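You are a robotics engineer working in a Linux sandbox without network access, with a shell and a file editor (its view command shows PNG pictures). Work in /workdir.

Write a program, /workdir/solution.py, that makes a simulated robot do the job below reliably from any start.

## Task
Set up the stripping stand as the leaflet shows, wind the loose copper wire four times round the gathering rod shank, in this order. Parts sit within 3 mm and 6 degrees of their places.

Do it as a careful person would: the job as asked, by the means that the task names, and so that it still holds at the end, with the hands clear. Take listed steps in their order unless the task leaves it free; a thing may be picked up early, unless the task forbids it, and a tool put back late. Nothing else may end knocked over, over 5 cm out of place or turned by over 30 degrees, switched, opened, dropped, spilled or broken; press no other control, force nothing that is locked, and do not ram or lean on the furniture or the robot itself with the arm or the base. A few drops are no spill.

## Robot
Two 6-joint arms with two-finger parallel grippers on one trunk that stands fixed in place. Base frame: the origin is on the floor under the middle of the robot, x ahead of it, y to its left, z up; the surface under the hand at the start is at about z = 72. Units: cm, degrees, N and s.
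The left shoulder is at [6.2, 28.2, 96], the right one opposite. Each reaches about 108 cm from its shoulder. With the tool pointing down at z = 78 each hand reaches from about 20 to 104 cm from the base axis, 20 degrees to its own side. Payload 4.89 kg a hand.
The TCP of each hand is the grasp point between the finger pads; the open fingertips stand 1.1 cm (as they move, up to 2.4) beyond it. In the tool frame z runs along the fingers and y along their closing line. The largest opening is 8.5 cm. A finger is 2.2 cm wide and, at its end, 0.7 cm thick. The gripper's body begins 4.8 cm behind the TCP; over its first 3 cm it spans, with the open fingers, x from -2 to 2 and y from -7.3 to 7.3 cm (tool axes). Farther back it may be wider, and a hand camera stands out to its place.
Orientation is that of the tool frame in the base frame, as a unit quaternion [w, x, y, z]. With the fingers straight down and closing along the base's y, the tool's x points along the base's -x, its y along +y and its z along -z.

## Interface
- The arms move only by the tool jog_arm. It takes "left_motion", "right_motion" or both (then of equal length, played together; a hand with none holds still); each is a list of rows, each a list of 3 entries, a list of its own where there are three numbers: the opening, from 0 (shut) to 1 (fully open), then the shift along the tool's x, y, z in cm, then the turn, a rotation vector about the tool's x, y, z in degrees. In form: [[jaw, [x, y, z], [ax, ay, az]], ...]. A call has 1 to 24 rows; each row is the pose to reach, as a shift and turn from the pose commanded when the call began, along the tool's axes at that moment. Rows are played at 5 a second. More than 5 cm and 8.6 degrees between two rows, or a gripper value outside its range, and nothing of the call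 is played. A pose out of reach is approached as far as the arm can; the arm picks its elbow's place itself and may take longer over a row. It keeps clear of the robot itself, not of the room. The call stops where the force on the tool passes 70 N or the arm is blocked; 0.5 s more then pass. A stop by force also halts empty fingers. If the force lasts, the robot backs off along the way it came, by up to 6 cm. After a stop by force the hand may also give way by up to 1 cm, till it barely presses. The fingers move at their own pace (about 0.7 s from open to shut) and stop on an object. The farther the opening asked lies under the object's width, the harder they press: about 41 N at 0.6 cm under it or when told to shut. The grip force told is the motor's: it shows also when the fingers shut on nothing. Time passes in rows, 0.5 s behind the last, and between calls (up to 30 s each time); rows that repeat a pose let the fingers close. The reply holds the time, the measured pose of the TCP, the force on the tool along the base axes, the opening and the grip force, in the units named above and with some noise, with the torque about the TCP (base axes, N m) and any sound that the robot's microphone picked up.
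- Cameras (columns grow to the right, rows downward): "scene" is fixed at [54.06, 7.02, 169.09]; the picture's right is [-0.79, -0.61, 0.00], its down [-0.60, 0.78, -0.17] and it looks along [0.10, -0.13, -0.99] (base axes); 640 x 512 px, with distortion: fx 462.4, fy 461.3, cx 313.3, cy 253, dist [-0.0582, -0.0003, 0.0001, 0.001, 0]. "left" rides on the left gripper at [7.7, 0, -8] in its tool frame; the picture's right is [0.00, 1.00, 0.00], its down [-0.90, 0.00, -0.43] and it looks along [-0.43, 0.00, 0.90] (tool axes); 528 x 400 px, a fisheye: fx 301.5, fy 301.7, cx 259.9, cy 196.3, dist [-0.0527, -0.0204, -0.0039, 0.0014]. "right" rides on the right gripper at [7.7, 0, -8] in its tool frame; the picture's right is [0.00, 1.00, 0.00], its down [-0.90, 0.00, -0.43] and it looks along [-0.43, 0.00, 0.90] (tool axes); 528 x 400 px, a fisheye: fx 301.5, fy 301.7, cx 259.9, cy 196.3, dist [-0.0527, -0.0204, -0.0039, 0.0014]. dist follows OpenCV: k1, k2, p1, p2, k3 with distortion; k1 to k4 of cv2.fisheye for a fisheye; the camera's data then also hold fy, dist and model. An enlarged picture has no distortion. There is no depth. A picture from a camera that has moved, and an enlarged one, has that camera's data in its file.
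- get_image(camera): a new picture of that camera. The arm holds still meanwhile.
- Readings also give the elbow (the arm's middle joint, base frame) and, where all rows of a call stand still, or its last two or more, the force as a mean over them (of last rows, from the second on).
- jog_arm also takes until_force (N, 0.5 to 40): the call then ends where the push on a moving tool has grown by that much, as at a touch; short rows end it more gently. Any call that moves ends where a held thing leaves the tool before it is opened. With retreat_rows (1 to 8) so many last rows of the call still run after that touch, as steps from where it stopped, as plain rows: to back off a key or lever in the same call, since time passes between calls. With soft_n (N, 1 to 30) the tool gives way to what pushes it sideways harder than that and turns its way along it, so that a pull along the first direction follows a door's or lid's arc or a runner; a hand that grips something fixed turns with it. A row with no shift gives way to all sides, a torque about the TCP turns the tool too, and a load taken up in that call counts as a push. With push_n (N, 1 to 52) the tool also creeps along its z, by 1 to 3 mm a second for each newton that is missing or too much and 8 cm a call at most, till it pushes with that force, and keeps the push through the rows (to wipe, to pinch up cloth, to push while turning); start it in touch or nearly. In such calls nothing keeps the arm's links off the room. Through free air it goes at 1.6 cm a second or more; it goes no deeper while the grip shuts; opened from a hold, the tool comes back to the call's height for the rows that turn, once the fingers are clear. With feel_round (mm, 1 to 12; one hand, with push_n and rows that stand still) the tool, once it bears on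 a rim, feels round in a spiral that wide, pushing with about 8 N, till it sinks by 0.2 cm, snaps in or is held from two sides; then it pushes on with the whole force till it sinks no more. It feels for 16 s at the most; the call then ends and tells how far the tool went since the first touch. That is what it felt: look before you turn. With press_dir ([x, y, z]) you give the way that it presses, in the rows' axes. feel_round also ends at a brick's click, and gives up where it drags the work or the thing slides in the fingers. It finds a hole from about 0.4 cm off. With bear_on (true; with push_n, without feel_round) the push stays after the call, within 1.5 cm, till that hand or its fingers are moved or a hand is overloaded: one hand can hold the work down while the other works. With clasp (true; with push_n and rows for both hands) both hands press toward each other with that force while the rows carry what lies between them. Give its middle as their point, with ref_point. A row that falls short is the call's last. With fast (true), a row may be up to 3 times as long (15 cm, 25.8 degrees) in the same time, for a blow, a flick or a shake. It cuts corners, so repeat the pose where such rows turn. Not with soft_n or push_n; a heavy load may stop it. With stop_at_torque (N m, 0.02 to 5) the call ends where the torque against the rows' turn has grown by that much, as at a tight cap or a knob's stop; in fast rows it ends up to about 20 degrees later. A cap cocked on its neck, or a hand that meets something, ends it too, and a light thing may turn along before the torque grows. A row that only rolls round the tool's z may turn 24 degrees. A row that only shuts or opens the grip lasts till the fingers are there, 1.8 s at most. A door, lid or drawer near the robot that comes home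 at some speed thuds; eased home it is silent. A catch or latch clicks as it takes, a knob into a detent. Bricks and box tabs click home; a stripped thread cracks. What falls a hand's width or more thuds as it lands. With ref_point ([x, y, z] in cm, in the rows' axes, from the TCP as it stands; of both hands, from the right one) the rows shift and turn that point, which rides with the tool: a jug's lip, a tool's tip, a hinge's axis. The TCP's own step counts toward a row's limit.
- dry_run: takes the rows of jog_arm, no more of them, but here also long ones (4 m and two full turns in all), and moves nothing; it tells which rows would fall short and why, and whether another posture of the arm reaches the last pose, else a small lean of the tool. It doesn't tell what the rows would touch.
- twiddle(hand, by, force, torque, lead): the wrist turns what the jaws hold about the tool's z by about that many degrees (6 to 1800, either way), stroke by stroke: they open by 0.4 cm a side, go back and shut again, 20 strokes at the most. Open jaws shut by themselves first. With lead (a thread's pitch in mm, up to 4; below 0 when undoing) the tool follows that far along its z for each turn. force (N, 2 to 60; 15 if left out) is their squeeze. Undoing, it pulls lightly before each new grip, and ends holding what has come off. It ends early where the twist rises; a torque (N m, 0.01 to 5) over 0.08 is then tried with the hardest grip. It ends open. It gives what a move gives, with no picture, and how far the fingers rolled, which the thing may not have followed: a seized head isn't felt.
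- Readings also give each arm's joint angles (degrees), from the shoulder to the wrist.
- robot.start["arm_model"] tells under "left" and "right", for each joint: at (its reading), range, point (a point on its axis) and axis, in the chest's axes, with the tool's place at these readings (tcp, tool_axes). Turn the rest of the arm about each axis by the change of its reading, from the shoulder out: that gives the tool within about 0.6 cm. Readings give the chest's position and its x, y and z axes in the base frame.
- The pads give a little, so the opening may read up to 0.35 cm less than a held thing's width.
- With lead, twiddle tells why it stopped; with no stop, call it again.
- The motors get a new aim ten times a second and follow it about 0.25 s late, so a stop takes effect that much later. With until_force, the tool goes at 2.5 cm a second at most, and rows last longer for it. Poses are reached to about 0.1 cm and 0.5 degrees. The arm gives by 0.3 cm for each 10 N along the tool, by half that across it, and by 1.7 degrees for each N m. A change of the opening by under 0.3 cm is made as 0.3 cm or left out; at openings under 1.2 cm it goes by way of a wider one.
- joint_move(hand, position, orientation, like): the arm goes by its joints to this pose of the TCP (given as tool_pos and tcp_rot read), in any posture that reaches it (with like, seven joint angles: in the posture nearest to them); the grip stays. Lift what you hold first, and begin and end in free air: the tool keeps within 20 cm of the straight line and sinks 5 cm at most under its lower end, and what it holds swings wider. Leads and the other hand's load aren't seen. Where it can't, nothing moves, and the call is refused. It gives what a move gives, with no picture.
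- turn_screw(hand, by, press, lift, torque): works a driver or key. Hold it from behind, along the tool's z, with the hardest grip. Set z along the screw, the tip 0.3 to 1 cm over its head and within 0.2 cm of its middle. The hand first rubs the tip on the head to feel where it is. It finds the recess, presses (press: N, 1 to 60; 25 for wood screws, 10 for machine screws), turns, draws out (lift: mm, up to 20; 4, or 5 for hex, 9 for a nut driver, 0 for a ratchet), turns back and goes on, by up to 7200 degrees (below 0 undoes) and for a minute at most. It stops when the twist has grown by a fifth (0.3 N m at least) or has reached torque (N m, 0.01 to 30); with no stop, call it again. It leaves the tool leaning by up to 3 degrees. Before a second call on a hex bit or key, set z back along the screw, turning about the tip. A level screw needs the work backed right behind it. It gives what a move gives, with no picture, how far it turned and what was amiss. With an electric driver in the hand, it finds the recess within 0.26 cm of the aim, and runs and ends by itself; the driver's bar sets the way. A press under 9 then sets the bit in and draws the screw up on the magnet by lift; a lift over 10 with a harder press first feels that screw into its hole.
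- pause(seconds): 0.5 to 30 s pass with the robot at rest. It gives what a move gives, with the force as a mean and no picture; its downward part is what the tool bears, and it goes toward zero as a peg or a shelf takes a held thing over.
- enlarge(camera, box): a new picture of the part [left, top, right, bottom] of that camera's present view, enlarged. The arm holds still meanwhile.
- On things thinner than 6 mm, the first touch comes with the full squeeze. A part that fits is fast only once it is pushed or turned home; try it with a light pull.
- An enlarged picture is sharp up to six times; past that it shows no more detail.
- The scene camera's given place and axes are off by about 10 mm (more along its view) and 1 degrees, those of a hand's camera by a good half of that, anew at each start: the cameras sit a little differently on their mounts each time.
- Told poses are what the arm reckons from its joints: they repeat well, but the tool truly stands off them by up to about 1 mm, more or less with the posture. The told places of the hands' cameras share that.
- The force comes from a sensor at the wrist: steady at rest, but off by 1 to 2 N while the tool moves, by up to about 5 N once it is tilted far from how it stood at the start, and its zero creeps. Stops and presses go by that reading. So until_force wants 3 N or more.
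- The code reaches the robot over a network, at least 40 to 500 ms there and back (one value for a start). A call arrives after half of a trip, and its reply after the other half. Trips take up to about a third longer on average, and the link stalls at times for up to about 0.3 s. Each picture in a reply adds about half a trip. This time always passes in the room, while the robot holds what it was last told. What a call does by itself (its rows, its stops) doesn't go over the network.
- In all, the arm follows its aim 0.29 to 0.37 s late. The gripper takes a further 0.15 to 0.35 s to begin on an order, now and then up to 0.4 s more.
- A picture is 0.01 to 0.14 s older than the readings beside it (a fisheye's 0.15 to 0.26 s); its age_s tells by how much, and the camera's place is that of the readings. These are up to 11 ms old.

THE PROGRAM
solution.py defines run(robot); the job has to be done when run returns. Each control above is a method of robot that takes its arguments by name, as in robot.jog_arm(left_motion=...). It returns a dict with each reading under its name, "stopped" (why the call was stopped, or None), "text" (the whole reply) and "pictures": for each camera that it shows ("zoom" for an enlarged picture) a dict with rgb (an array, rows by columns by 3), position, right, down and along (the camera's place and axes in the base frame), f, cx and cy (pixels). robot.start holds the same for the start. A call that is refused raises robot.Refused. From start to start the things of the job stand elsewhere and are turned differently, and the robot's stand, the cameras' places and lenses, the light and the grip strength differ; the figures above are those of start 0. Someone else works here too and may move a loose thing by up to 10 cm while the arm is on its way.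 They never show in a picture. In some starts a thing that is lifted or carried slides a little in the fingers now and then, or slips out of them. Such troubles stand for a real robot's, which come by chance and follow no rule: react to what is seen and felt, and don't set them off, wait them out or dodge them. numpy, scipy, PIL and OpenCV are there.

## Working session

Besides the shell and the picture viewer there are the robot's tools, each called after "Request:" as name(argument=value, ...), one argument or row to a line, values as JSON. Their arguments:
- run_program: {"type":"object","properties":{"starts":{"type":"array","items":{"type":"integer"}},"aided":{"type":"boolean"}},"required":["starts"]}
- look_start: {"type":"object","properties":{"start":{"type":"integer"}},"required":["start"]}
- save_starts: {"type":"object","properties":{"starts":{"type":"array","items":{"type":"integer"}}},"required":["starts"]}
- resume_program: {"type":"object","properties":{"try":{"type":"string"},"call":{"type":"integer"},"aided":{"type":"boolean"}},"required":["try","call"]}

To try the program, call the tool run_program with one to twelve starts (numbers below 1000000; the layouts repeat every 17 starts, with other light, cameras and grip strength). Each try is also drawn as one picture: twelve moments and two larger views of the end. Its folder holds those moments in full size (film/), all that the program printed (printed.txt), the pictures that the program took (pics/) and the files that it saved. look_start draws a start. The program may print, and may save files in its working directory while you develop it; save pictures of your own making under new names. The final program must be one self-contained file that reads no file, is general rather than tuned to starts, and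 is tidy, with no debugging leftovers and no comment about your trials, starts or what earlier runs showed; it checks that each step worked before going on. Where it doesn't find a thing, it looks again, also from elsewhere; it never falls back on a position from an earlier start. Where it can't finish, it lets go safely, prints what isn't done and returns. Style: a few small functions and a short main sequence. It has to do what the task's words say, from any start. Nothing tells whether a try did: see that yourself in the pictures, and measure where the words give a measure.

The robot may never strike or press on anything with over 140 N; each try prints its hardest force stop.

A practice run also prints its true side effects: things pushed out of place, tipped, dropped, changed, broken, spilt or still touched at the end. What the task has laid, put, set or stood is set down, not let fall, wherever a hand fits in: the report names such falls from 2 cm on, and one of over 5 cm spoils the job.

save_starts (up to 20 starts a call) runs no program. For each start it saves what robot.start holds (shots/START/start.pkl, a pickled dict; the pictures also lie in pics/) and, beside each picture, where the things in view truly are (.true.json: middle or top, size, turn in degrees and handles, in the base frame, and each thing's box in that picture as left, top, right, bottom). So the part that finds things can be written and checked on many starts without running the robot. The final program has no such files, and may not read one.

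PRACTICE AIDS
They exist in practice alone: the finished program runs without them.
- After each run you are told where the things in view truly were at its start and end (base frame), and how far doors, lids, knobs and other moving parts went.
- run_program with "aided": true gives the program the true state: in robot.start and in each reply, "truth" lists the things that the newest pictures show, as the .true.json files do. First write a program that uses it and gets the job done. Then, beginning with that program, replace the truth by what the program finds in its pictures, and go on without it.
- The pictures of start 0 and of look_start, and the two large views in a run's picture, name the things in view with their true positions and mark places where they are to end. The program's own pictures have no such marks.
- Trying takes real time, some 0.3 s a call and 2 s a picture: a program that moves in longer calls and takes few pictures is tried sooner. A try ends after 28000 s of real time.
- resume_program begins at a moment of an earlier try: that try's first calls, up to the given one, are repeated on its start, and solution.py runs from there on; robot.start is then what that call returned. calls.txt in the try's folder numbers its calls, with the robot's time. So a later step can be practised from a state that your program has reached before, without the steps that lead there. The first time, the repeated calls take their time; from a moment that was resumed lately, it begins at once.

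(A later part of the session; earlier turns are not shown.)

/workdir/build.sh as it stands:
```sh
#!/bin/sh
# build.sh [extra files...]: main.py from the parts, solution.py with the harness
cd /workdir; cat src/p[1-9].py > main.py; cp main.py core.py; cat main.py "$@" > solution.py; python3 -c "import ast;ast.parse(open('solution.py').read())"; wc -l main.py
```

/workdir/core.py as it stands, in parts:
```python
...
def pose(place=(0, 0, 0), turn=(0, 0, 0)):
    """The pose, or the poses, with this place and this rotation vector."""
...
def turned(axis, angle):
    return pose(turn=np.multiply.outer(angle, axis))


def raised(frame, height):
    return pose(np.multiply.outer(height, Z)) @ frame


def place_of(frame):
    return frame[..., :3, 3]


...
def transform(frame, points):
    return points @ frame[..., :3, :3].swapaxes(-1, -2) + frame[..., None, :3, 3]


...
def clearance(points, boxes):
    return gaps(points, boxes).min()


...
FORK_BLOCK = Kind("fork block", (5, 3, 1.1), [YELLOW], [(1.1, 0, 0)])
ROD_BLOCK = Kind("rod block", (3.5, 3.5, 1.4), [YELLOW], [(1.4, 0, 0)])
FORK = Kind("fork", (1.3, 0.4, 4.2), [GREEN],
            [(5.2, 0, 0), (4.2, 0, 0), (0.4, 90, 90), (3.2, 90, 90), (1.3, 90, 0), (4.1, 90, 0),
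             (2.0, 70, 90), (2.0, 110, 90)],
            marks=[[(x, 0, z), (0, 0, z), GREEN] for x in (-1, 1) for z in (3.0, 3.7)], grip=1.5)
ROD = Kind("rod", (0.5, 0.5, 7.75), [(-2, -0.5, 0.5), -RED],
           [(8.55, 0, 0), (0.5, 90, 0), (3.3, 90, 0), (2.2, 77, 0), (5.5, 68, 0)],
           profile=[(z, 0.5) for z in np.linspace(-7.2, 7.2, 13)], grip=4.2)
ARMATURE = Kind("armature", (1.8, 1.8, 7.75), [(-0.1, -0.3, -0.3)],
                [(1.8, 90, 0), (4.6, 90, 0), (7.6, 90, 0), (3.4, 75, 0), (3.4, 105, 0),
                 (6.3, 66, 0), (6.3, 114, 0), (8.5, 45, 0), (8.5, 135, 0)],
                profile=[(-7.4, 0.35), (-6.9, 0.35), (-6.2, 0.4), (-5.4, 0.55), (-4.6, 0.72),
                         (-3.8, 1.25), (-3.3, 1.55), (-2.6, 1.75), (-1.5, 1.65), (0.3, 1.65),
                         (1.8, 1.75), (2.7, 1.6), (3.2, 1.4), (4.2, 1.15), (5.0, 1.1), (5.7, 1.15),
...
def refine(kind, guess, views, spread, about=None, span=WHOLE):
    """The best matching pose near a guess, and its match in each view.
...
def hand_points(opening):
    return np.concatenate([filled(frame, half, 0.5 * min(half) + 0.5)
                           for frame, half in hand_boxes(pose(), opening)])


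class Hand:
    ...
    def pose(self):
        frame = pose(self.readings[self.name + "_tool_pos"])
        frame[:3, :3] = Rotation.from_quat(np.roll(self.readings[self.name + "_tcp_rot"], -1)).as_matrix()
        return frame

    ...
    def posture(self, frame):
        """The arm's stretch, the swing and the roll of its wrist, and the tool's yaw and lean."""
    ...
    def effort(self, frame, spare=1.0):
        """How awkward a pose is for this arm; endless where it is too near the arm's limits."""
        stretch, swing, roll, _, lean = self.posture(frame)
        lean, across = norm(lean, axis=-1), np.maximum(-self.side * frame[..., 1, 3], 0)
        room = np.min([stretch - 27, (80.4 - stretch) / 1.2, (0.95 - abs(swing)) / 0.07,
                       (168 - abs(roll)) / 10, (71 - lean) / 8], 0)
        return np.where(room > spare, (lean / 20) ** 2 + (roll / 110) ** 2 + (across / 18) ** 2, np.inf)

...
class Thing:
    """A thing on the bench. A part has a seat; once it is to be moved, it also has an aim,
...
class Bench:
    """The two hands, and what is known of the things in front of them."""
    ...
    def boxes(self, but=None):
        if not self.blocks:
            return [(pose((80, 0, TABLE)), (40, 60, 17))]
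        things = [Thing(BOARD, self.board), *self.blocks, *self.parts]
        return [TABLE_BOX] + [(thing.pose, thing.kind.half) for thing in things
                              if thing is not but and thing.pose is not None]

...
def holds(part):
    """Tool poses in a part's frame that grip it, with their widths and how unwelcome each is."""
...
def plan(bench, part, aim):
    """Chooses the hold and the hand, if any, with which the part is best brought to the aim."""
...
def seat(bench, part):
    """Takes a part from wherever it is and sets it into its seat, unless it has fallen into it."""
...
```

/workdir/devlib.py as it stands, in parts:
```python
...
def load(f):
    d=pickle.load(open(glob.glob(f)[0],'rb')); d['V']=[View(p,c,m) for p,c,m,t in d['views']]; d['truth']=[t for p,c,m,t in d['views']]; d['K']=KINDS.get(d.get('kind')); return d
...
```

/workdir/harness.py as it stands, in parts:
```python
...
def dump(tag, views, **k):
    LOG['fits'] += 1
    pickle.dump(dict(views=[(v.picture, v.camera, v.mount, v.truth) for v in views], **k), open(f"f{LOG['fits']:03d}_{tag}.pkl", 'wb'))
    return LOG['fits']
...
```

View /workdir/tmp/a.png

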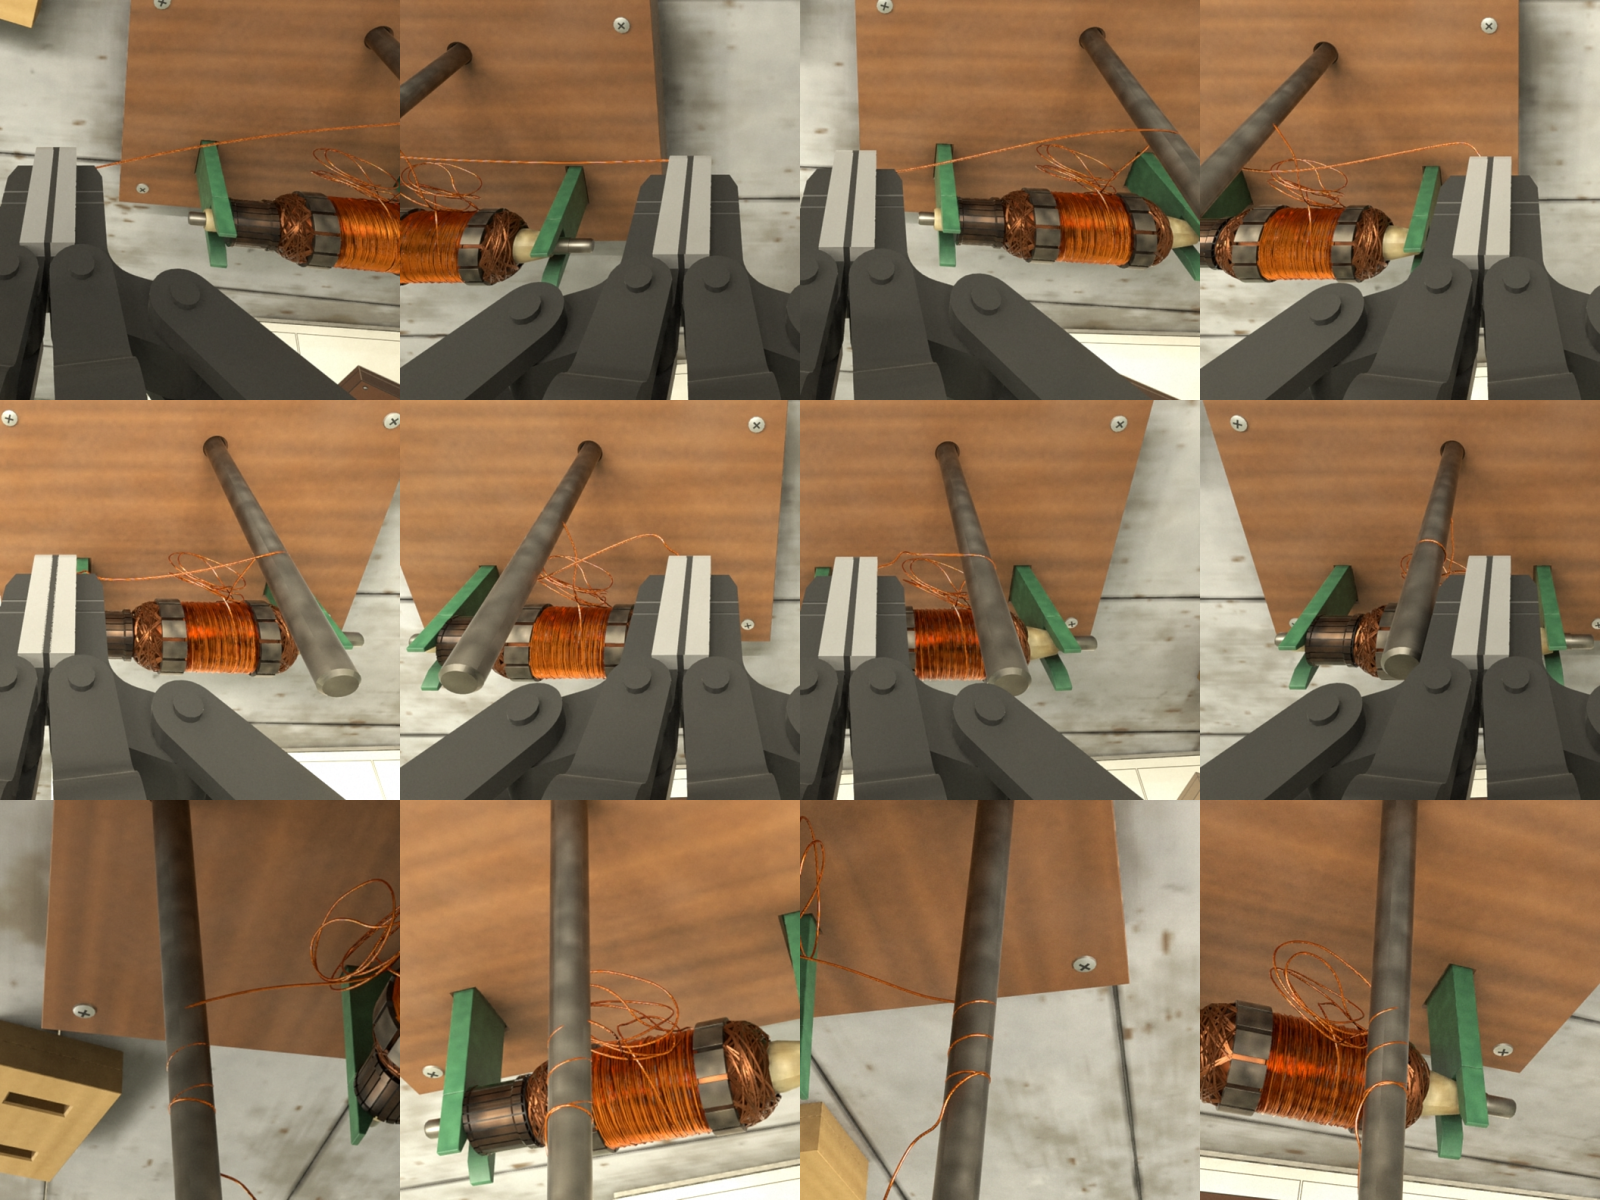

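```bash
cd /workdir && cat > tr.py <<'E'
from devlib import *
import sys
for f in sorted(glob.glob(sys.argv[1]+'/*held.pkl')+glob.glob(sys.argv[1]+'/*coil.pkl')+glob.glob(sys.argv[1]+'/*wire.pkl')):
    d=pickle.load(open(f,'rb')); t=[x for v in d['views'] for x in (v[3] or [])]
    o=[]
    for n in ('gathering rod','scorched armature'):
        c=[x for x in t if x['name']==n]
        o.append((c[0]['centre'],c[0].get('tilt')) if c else None)
    print(f.split('/')[-1],round(d.get('sweep',0)),*o)
E
for s in 45 40 42 49; do echo $s; python3 tr.py runs/032_start$s; done
cat > tmp/p.py <<'E'
from devlib import *
import types
st=pickle.load(open('runs/032_start45/state_225.pkl','rb'))
r=types.SimpleNamespace(start={'left_opening':8.5,'right_opening':8.5})
b=Bench(r); b.board=st['board']; b.blocks=[Thing(k,p) for k,p in zip((FORK_BLOCK,ROD_BLOCK),st['blocks'])]
for k,(p,s,d) in zip((FORK,FORK,ROD,ARMATURE),st['parts']):
    b.parts.append(Thing(k,p,s)); b.parts[-1].seated=d
a=b.parts[3]
print(place_of(b.board))
for slack in (0,-6,-12):
    print(slack, plan(b,a,a.seat@turned(Z,slack)))
frames,w,dr=holds(a)
for h in b.hands:
    e=h.effort(a.pose@frames); e2=h.effort(a.seat@turned(Z,-12)@frames)
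    for i in np.flatnonzero(np.isfinite(e)):
        F=a.pose@frames[i]; G=a.seat@turned(Z,-12)@frames[i]
        cl=lambda F:min(clearance(x,b.boxes(but=a)) for x in (transform(raised(F,[0,2.5,5]),hand_points(5.6)),transform(F,hand_points(3.6))))
        if np.isfinite(e2[i]) and cl(F)>0: print(h.name,i,h.posture(F)[4].round(),round(e[i],1),round(e2[i],1),round(cl(F),2),round(cl(G),2))
E
PYTHONPATH=. python3 tmp/p.py
```

```text
45
f027_wire.pkl 0 ([78.8, -4.0, 80.5], 0) ([87.3, -4.5, 79.6], 54)
f028_held.pkl 200 ([78.9, -4.4, 80.6], 3) ([87.2, -4.7, 79.6], 180)
f029_held.pkl 270 ([79.1, -3.9, 80.6], 3) ([87.2, -4.7, 79.6], 180)
f030_held.pkl 450 ([79.1, -4.3, 80.6], 3) ([87.0, -4.7, 79.6], 179)
f031_held.pkl 630 ([79.1, -3.7, 80.6], 3) ([87.0, -4.7, 79.6], 179)
f032_held.pkl 810 ([79.1, -4.3, 80.6], 3) ([87.0, -4.7, 79.6], 176)
f033_held.pkl 990 ([79.1, -3.7, 80.6], 3) ([86.9, -4.7, 79.6], 176)
f034_held.pkl 1170 ([79.1, -4.2, 80.6], 3) ([87.0, -4.7, 79.6], 171)
f035_held.pkl 1350 ([78.8, -3.7, 80.6], 3) ([86.9, -4.7, 79.6], 167)
f036_coil.pkl 0 ([79.3, -4.1, 81.1], 4) ([87.0, -4.7, 79.6], 163)
40
f025_wire.pkl 0 ([68.8, 1.0, 80.5], 0) ([77.3, 0.5, 79.6], 36)
f026_held.pkl 200 ([68.8, 0.6, 80.6], 3) ([77.2, 0.3, 79.6], 0)
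f027_held.pkl 270 ([69.1, 1.2, 80.6], 3) ([77.0, 0.4, 79.6], 0)
f028_held.pkl 450 ([69.2, 1.0, 80.6], 3) ([77.2, 0.3, 79.6], 0)
f029_held.pkl 630 ([69.1, 1.2, 80.6], 3) ([77.1, 0.4, 79.6], 2)
f030_held.pkl 810 ([69.2, 0.9, 80.6], 3) ([77.2, 0.3, 79.6], 0)
f031_held.pkl 990 ([69.1, 1.1, 80.6], 3) ([77.1, 0.4, 79.6], 1)
f032_held.pkl 1170 ([69.1, 0.7, 80.6], 3) ([77.2, 0.4, 79.6], 0)
f033_held.pkl 1350 ([68.7, 1.3, 80.6], 3) ([76.9, 0.4, 79.6], 3)
f036_wire.pkl 1350 ([69.0, 0.9, 80.6], 2) ([77.2, 0.4, 79.6], 38)
f037_held.pkl 1435 ([68.7, 1.2, 80.6], 2) ([77.4, 0.4, 79.6], 54)
f039_wire.pkl 1530 ([68.8, 1.0, 80.5], 0) ([77.3, 0.4, 79.6], 54)
f040_coil.pkl 0 ([68.8, 1.0, 80.5], 0) ([77.3, 0.4, 79.6], 54)
42
f029_wire.pkl 0 ([68.8, -9.0, 80.5], 0) ([77.3, -9.5, 79.6], 1)
f030_held.pkl -274 ([69.1, -9.3, 80.6], 3) ([77.3, -9.8, 79.6], 162)
f031_held.pkl -450 ([69.1, -8.7, 80.6], 3) ([77.3, -9.8, 79.6], 144)
f032_held.pkl -630 ([69.1, -9.3, 80.6], 3) ([77.3, -9.8, 79.6], 144)
f033_held.pkl -810 ([69.1, -8.8, 80.6], 3) ([77.3, -9.8, 79.6], 144)
f034_held.pkl -990 ([69.1, -9.3, 80.6], 3) ([77.3, -9.8, 79.6], 144)
f035_held.pkl -1170 ([69.1, -8.8, 80.6], 3) ([77.3, -9.8, 79.6], 130)
f036_held.pkl -1350 ([68.8, -9.4, 80.6], 3) ([77.3, -9.8, 79.6], 130)
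f039_wire.pkl -1530 ([68.8, -9.1, 80.6], 0) ([77.3, -9.6, 79.6], 108)
f040_coil.pkl 0 ([68.8, -9.1, 80.6], 0) ([77.3, -9.6, 79.6], 108)
49
f027_wire.pkl 0 ([68.8, 0.9, 80.5], 0) ([77.4, 0.3, 79.6], 0)
f028_held.pkl -268 ([69.1, 0.7, 80.6], 3) ([77.2, 0.3, 79.6], 108)
f029_held.pkl -450 ([69.1, 1.3, 80.6], 3) ([77.4, 0.3, 79.6], 71)
f030_held.pkl -630 ([69.1, 0.7, 80.6], 3) ([77.4, 0.3, 79.6], 71)
f031_held.pkl -810 ([69.1, 1.1, 80.6], 3) ([77.5, 0.3, 79.6], 56)
f032_held.pkl -990 ([68.8, 0.6, 80.6], 3) ([77.5, 0.3, 79.6], 55)
f033_held.pkl -1170 ([69.2, 1.1, 80.6], 3) ([77.5, 0.3, 79.6], 54)
f034_held.pkl -1350 ([68.7, 0.6, 80.6], 3) ([77.5, 0.3, 79.6], 54)
f036_wire.pkl -1530 ([69.0, 1.0, 80.6], 1) ([77.5, 0.3, 79.6], 54)
f037_coil.pkl 0 ([69.0, 1.0, 80.6], 1) ([77.5, 0.3, 79.6], 54)Traceback (most recent call last):
  File "/workdir/tmp/p.py", line 1, in <module>
    from devlib import *
  File "/workdir/devlib.py", line 1, in <module>
    from core import *
  File "/workdir/core.py", line 10, in <module>
    import cv2
ModuleNotFoundError: No module named 'cv2'
```

```bash
cd /workdir && cp tmp/p.py p_.py && python3 p_.py; cat ed.py; cat devw.sh; cat tmp/snip2.py
```

```text
[83.8206558  -5.0238947  73.39976833]
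0 None
-6 None
-12 None
left 354 [ 29. -56.   0.] 11.5 8.4 0.06 0.04
left 355 [ 29. -56.   0.] 10.1 7.1 0.06 0.04
right 264 [30.  0. -0.] 2.8 3.1 0.08 1.32
right 265 [30.  0. -0.] 3.1 3.4 0.08 1.32
right 286 [ 30. -14.   0.] 3.4 2.8 0.03 0.25
right 287 [ 30. -14.   0.] 3.5 3.1 0.03 0.25
right 308 [ 31. -27.   0.] 4.9 3.6 0.05 -0.15
right 309 [ 31. -27.   0.] 5.0 3.7 0.05 -0.15
right 330 [ 33. -40.   0.] 7.5 5.4 0.08 -0.08
right 354 [ 29. -56.   0.] 10.5 7.5 0.06 0.04
right 355 [ 29. -56.   0.] 10.5 7.5 0.06 0.04
def sub(p,a,b,new):
    s=open(p).read(); i=s.index(a); j=s.index(b,i) if b else len(s); open(p,'w').write(s[:i]+new+s[j:])
def rep(p,a,new):
    s=open(p).read(); assert s.count(a)==1,(a,s.count(a)); open(p,'w').write(s.replace(a,new))
#!/bin/sh
# devw.sh snippet.py run_glob : embeds every state of the matching runs; here(robot) restores the one that fits the resumed time
cd /workdir; python3 - "$2" > tmp/state.py <<'P'
import sys,glob,pickle,re
S=[]
for d in glob.glob(sys.argv[1]):
    for f in glob.glob(d+'/state_*.pkl'):
        n=int(re.findall(r'(\d+)\.pkl',f)[0])
        if n>100:
            t=[l for l in open(d+'/log.txt') if l.startswith(f'[{n}|')][-1].split(']')[0].split('|')[1]
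            S.append((float(t),pickle.load(open(f,'rb')),f))
print('STATES = pickle.loads(%r)' % pickle.dumps(S))
print('''def here(robot):
    bench = restore(robot, STATES[0][1]); t = robot.start['time_s']
    s = min(STATES, key=lambda s: abs(s[0] + 1 - t)); print(s[2], s[0], t)
    return restore(robot, s[1])''')
P
./build.sh harness.py tmp/state.py "$1"
QUIET = True
_say = say
def say(*a):
    s = ' '.join(map(str, a))
    (LOG.get('f') or LOG.setdefault('f', open('log.txt', 'w'))).write(f"[{LOG['calls']}|{LOG['readings']['time_s']:.0f}] {s}\n"); LOG['f'].flush()
    if s.startswith(('   !', '   push', 'end')): _say(s[:150])
_full = _run
def _run(robot):
    _full(robot)
    bench = LOG['bench']
    persist(bench, lambda b: None)
    target = transform(bench.board, np.array([[-2, 1.5, 5.0]]))[0]
    V = []
    for hand in bench.hands:
        for d in [(180, 82), (130, 62), (75, 66), (205, 50)]:
            V += [register(v, bench.board) for v in bench.views(hand, target, 13, [d], 28)]
            V.append(register(hand.look(target, 8), bench.board))
    dump('wire', V, board=bench.board, parts=[p.pose for p in bench.parts])
    bench.park()
```

```bash
cd /workdir && cat src/p2.py
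```

```text
# ---------------------------------------------------------------- seeing

class View:
    """An enlarged picture, with the camera's told pose and the correction of that pose."""

    def __init__(self, picture, camera, mount):
        self.camera, self.mount = camera, mount
        self.rgb = picture["rgb"].astype(np.float32)
        self.colour = np.log(cv2.GaussianBlur(self.rgb, (0, 0), 0.8) + 6)
        self.focal, self.centre = picture["f"], np.array([picture["cx"], picture["cy"]])
        self.told = pose(picture["position"])
        self.told[:3, :3] = np.column_stack([picture[k] for k in ("right", "down", "along")])

    @property
    def frame(self):
        return self.told @ self.mount

    def pixels(self, points, frame=None):
        local = transform(inv(self.frame if frame is None else frame), points)
        return self.focal * local[..., :2] / np.maximum(local[..., 2:], 0.1) + self.centre

    def sample(self, points, image=None):
        """The image's values where the points show, and NaN outside of the picture."""
        image = self.colour if image is None else image
        where = self.pixels(points.reshape(-1, 3)).astype(np.float32)
        rows = np.resize(where, (len(where) // 1000 + 1, 1000, 2))
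        values = cv2.remap(image, rows, None, cv2.INTER_LINEAR, borderValue=[np.nan] * 4)
        return values.reshape(-1, image.shape[2])[:len(where)].reshape(points.shape[:-1] + (-1,))


def match(kind, poses, view, depth, span=WHOLE):
    """How well the outline at each pose shows in the view, up to 1; span limits the z used."""
    def step(inner, outer):
        return np.nan_to_num(view.sample(transform(poses, inner)) - view.sample(transform(poses, outer)))

    eye = transform(inv(poses), place_of(view.frame)[None])
    depth = max(depth, 1.5 * norm(eye[0]) / view.focal)
    across = np.cross(kind.axis, unit(kind.base - eye))
    side = unit(across)
    edge = kind.base + kind.core * np.sign(side) + kind.radius * side
    steps = step(edge - min(depth, 0.7 * kind.half.min()) * side, edge + depth * side)
    contrast = np.tanh((steps @ kind.tints).max(-1) + kind.any_tint * norm(steps, axis=-1))
    if kind is ROD:  # any dark edge is like one side of it
        contrast = np.minimum(contrast, np.roll(contrast, contrast.shape[1] // 2, 1)) * 0.7 + 0.3 * contrast
    weight = norm(across, axis=-1) * (span[0] < edge[..., 2]) * (edge[..., 2] < span[1])
    score = (contrast * weight).sum(1) / weight.sum(1)
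    if len(kind.marks) and span[1] > kind.half[2]:
        one, other, tint = kind.marks.swapaxes(0, 1)
        score = 0.8 * score + 0.2 * np.tanh((step(one, other) * tint).sum(-1)).mean(1)
    if len(kind.bands):
        z, radius, tint = np.split(kind.bands, [1, 2], axis=1)
        facing = z * Z + radius * unit(eye * (1, 1, 0))
        steps = step(facing + depth * Z, facing - depth * Z)
        score = 0.65 * score + 0.35 * np.tanh((steps * tint).sum(-1)).mean(1)
    return score


def refine(kind, guess, views, spread, about=None, span=WHOLE):
    """The best matching pose near a guess, and its match in each view.

    spread gives the doubt in the guess: shifts and turns along the axes of the pose about.
    """
    about = pose(place_of(guess)) if about is None else about
    mean, scatter = np.zeros(6), np.eye(6)
    for depth in np.geomspace(0.4, 0.08, 26):
        tries = RANDOM.multivariate_normal(mean, scatter, 600 if depth > 0.3 else 160)
        poses = about @ pose(*np.split(tries * spread, 2, axis=1)) @ inv(about) @ guess
        scores = np.array([match(kind, poses, view, depth, span) for view in views])
        best = np.argsort(0.004 * (tries ** 2).sum(1) - scores.mean(0))[:24]
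        offsets = tries[best] - mean
        mean, scatter = tries[best].mean(0), 0.25 * scatter + 0.75 * offsets.T @ offsets / len(best)
    found = about @ pose(*np.split(mean * spread, 2)) @ inv(about) @ guess
    return found, np.array([match(kind, found[None], view, 0.15, span)[0] for view in views])


def candidates(kind, views, rest, spots, taken):
    """The best two poses, with their matches, of a thing that rests in this way on the spots."""
    height, tilt, roll = rest
    spots = spots + (TABLE + height) * Z
    cues = [(view.sample(spots) - np.median(view.colour[::8, ::8], (0, 1))) @ kind.tints[:, 0] for view in views]
    cue = np.nansum(np.tanh(cues), 0) / np.maximum(np.isfinite(cues).sum(0), 2) - 3 * (gaps(spots, taken) < 0)
    tries = RANDOM.choice(spots[cue >= min(0.5 * cue.max(), cue.max())], 4000)
    tries = np.c_[tries, RANDOM.uniform(0, 360, len(tries))]
    for count in (100, 30, 2):
        poses = pose(tries[:, :3], tries[:, 3:] * Z) @ turned(Y, tilt) @ turned(Z, roll)
        scores = np.mean([match(kind, poses, view, 0.3 * kind.half.min() + 0.3) for view in views], 0)
        best = np.argsort(-scores)[:count]
        tries = np.repeat(tries[best], 15, 0) + RANDOM.normal(0, (0.6, 0.6, 0, 6), (15 * count, 4))
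    return [(scores[i], poses[i]) for i in best]


def search(kind, views, middle=(74, 0), radius=56, hints=(), taken=()):
    """The best matching pose of a thing in an area, outside of the taken boxes, and its match."""
    def fit(guess):
        upright = abs(guess[2, 2])
        tilt, span = (0.2, kind.standing) if upright > 0.99 else (3 + 6 * (upright > 0.15), WHOLE)
        found, scores = refine(kind, guess, views, (0.8, 0.8, 0.07 * tilt, tilt, tilt, 7), span=span)
        return found, np.sort(scores)[-3:].mean() - (clearance(place_of(found)[None], taken) < 0)

    def worth(found):
        frame, score = found
        return score + 0.1 * (abs(frame[2, 3] - TABLE - kind.rests[0][0]) < 0.6) + 0.04 * (abs(frame[2, 2]) < 0.07)

    spots = grid(*[at + np.arange(-radius, radius, 0.4) for at in middle[:2]], [0])
    spots = spots[(spots[:, 0] > 35) & (spots[:, 0] < 110)]
    rough = [found for rest in kind.rests for found in candidates(kind, views, rest, spots, taken)]
    guesses = [guess for _, guess in rough[:1] + sorted(rough[1:], key=lambda found: -found[0])[:4]]
    best = max(map(fit, [*guesses, *hints]), key=worth)
    if kind in (FORK, ARMATURE):
        ends = [best[0] @ pose(shift * Z, 180 * X) for shift in (0, -1.5)]
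        best = max(best, *map(fit, ends), key=worth)
    return best


def find_screws(view, board, doubt):
    """The board's screws that show within doubt of their places, as (number, pixel) pairs."""
    ticks = np.arange(-doubt - 0.9, doubt + 0.9, 0.04)
    radius = norm(grid(*[np.arange(-22, 23) * 0.04] * 2), axis=1).reshape(45, 45)
    head, ring = radius < 0.35, (radius > 0.6) & (radius < 0.88)
    found = []
    for number, screw in enumerate(SCREWS):
        points = transform(board, screw + grid(ticks, ticks, [0])).reshape(len(ticks), -1, 3)
        colour = view.sample(points)
        brown = np.nan_to_num(colour[..., 0] - colour[..., 2])
        response = cv2.matchTemplate(brown, np.float32(ring / ring.sum() - head / head.sum()),
                                     cv2.TM_CCORR)
        row, column = np.unravel_index(response.argmax(), response.shape)
        patch, depth = np.s_[row:row + 45, column:column + 45], response.max()
        if depth > 0.2 and brown[patch][ring].std() < 0.15 * depth:
            weight = np.clip((brown[patch][ring].mean() - brown[patch]) / depth - 0.25, 0, 0.4)
            weight *= radius < 0.6
            middle = np.tensordot(weight, points[patch], 2) / weight.sum()
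            found.append((number, view.pixels(middle[None])[0]))
    return found


def screw_errors(view, found, board, mount):
    seen = view.pixels(transform(board, SCREWS), view.told @ mount)
    return [error / 0.4 for number, pixel in found for error in seen[number] - pixel]


def calibrate(views, board):
    """The board's pose and both hand cameras' mounts, from the screws in these views."""
    def unpack(x):
        mounts = {"left": pose(x[3:6], x[6:9]), "right": pose(x[9:12], x[12:15])}
        return board @ pose((x[0], x[1], 0), x[2] * Z), mounts

    def errors(x):
        moved, mounts = unpack(x)
        misses = [screw_errors(view, found, moved, mounts[view.camera]) for view, found in sights]
        return np.concatenate(misses + [x[:3] / 2, x[3:] / 0.6])

    for doubt in (1.2, 0.3):
        sights = [(view, find_screws(view, board, doubt)) for view in views]
        fit = least_squares(errors, np.zeros(15), loss="soft_l1", f_scale=2)
        board, mounts = unpack(fit.x)
        for view in views:
            view.mount = mounts[view.camera]
    if sum(len(found) for _, found in sights) < 2.5 * len(views) or np.median(abs(fit.fun)) > 2:
        raise Trouble("the board's screws were not seen well")
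    return board, mounts


def register(view, board):
    """Corrects the view's pose a little, so that the screws in it show at their places."""
    def errors(x):
        return np.r_[screw_errors(view, found, board, view.mount @ pose(x[:3], x[3:])), x / 0.1]

    found = find_screws(view, board, 0.3)
    x = least_squares(errors, np.zeros(6), loss="soft_l1", f_scale=2).x
    view.mount = view.mount @ pose(x[:3], x[3:])
    return view
```

```bash
cd /workdir && python3 -c "
import json,glob
f=sorted(glob.glob('shots/0/pics/*scene*.true.json'))[0]
d=json.load(open(f)); print({k:(v if k!='things' else '...') for k,v in d.items()})
for t in d['things']: print(t)
"; ls runs/032_start49/film | head -20; cat runs/032_start49/printed.txt | tail -20
```

```text
{'time_s': 0.0, 'things': '...'}
{'name': 'stand fork', 'centre': [70.8, -25.5, 77.2], 'size': [0.8, 2.6, 8.4], 'yaw': -56.0, 'tilt': 0, 'foot_top_z': [73.0, 81.4], 'box': [339, 141, 354, 159]}
{'name': 'stand fork', 'centre': [73.6, -29.6, 77.2], 'size': [0.8, 2.6, 8.4], 'yaw': -56.0, 'tilt': 0, 'foot_top_z': [73.0, 81.4], 'box': [340, 118, 356, 137]}
{'name': 'gathering rod', 'centre': [86.5, 11.1, 80.5], 'size': [1.0, 1.0, 15.5], 'yaw': -105.0, 'tilt': 0, 'foot_top_z': [72.8, 88.3], 'box': [152, 228, 180, 247]}
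{'name': 'scorched armature', 'centre': [70.3, 22.6, 73.8], 'size': [15.5, 3.6, 3.6], 'yaw': -63.0, 'tilt': 0, 'foot_top_z': [72.0, 75.6], 'box': [189, 299, 214, 376]}
{'name': 'loose copper wire', 'centre': [68.3, 22.3, 73.4], 'corners': [[71.1, 24.9, 73.5], [60.3, 26.0, 73.9], [60.4, 18.6, 72.0], [66.1, 17.8, 72.1]], 'top_z': 75.5, 'box': [191, 331, 253, 382]}
{'name': 'gathering rod shank', 'top': [86.5, 11.1, 80.5], 'size': [11.4, 1.0], 'yaw': 180.0}
{'name': 'slotted block', 'centre': [72.2, -27.6, 73.1], 'size': [10.0, 6.0, 2.2], 'yaw': -56.0, 'tilt': 0, 'foot_top_z': [72.0, 74.2], 'box': [330, 123, 362, 172]}
{'name': 'rod block', 'centre': [86.5, 11.1, 73.4], 'size': [7.0, 7.0, 2.8], 'yaw': -105.0, 'tilt': 0, 'foot_top_z': [72.0, 74.8], 'box': [153, 221, 203, 269]}
00_0s.png
01_28s.png
02_70s.png
03_99s.png
04_125s.png
05_162s.png
06_195s.png
07_245s.png
08_308s.png
09_392s.png
10_464s.png
11_554s.png
[147|337] * seen 0.06,0.01 0.12,-0.02 -0.00,-0.04 0.03,-0.12 true 0.01,-0.15 0.11,-0.17
[147|337] * trace27 len 18.5 sweep -21..-281 tip [ 1.3  6.8 -2.7]
[153|366] * drawn start -268 loose 9.5 -> [-267.9   16.7] [0.2, -1.4, -0.1]
[195|458] * seen 0.08,0.13 0.12,-0.05 0.23,0.32 0.11,-0.17 true 0.21,0.25 0.21,-0.17
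[224|519] * seen 0.11,0.13 0.13,-0.03 0.20,-0.04 0.15,-0.16 true 0.21,-0.05 0.21,-0.17
[224|519] * trace36 len 3.0 sweep -1601..-1593 tip [-3.  -1.5  5.4]
The stand is set up and the wire is wound.
[235|554] end real 547s pictures 76
```

View /workdir/runs/032_start49/film.png

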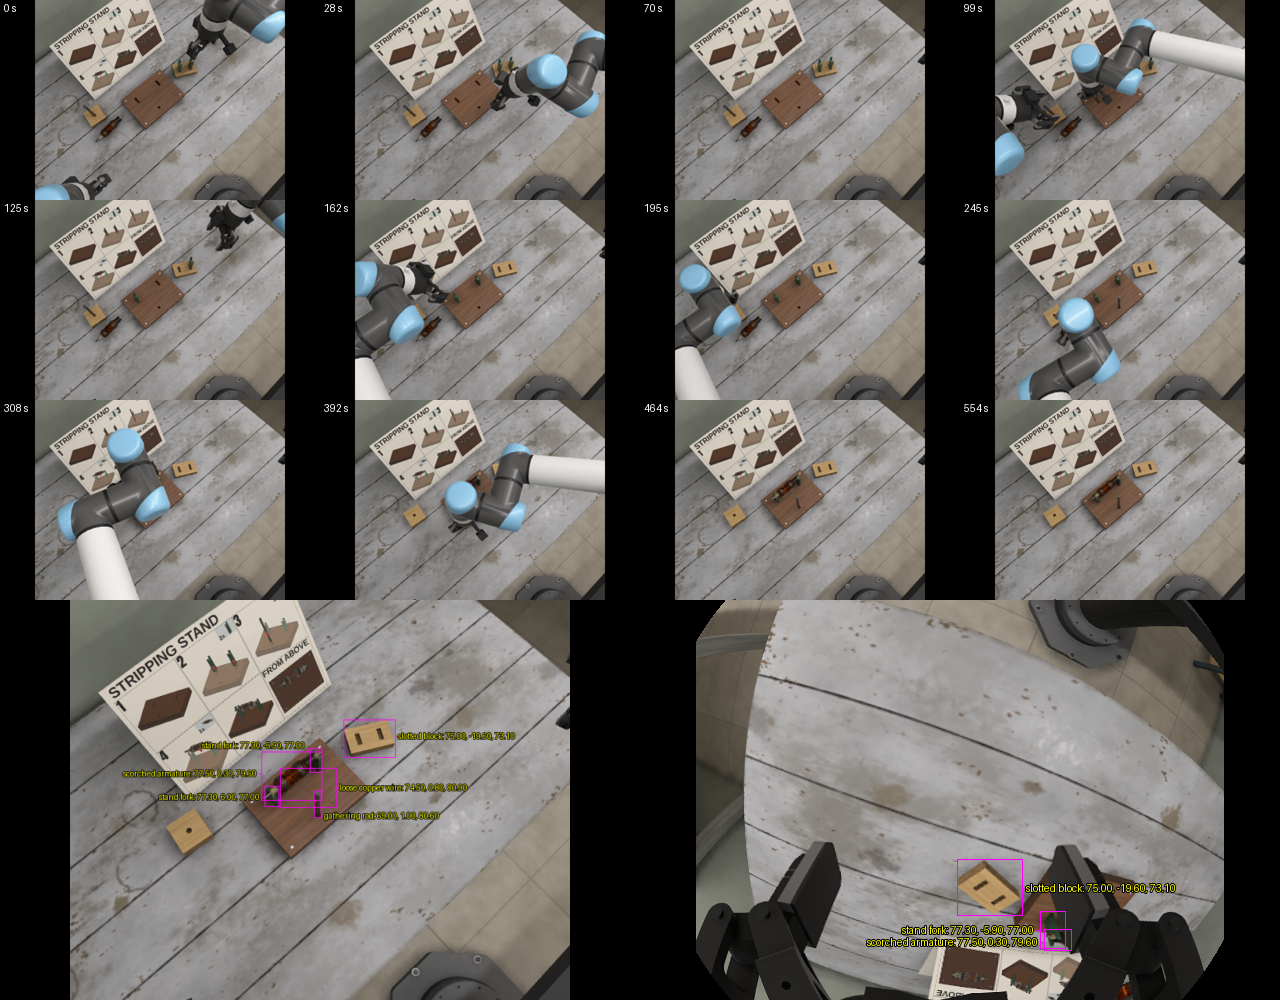

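```bash
cd /workdir && cat > tb.py <<'E'
from devlib import *
import sys
NAMES=['stand fork','stand fork','gathering rod','scorched armature']; K=(FORK,FORK,ROD,ARMATURE)
fs=sorted(glob.glob('runs/03[12]_*/*wire.pkl'))
print(len(fs))
res={}
for f in fs:
    d=load(f); t=[x for v in d['truth'] for x in v or []]
    for j,(n,k,seat) in enumerate(zip(NAMES,K,d['seats'])):
        c=[np.array(x['centre']) for x in t if x['name']==n]
        if not c: continue
        c=min(c,key=lambda c:norm(c-place_of(seat)))
        for name,sp in (('free',(0.3,0.3,0.3,3,3,3)),('zfix',(0.3,0.3,0.01,3,3,3))):
            T,s=refine(k,seat,d['V'],sp,span=k.standing)
            res.setdefault((j,name),[]).append(np.r_[place_of(T)-c,s.mean(),c-place_of(seat)])
np.set_printoptions(precision=3,suppress=True,linewidth=200)
for k,v in res.items():
    v=np.array(v); print(k,'mean',v.mean(0),'sd',v.std(0)[:4],'max',abs(v[:,:3]).max(0))
pickle.dump(res,open('tmp/res.pkl','wb'))
E
time OMP_NUM_THREADS=1 python3 tb.py
```

```text
33
(0, 'free') mean [ 0.086 -0.021 -0.089  0.749 -0.006 -0.015 -0.004] sd [0.042 0.03  0.027 0.023] max [0.173 0.085 0.136]
(0, 'zfix') mean [ 0.082 -0.02   0.002  0.742 -0.006 -0.015 -0.004] sd [0.036 0.033 0.006 0.023] max [0.176 0.085 0.015]
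(1, 'free') mean [ 0.054  0.026 -0.098  0.744  0.035 -0.021 -0.001] sd [0.039 0.039 0.048 0.011] max [0.149 0.104 0.2  ]
(1, 'zfix') mean [ 0.051  0.028 -0.001  0.737  0.035 -0.021 -0.001] sd [0.036 0.04  0.005 0.011] max [0.155 0.115 0.01 ]
(2, 'free') mean [-0.     0.028 -0.222  0.561  0.045 -0.033  0.012] sd [0.036 0.035 0.09  0.032] max [0.075 0.116 0.433]
(2, 'zfix') mean [-0.002  0.028 -0.014  0.543  0.045 -0.033  0.012] sd [0.041 0.039 0.047 0.034] max [0.1   0.103 0.056]
(3, 'free') mean [-0.039  0.04   0.106  0.652  0.025 -0.063  0.001] sd [0.046 0.043 0.026 0.017] max [0.113 0.124 0.149]
(3, 'zfix') mean [ 0.005  0.038  0.002  0.644  0.025 -0.063  0.001] sd [0.045 0.041 0.017 0.016] max [0.109 0.113 0.09 ]
real	2m5.514s
user	2m2.655s
sys	0m0.345s
```

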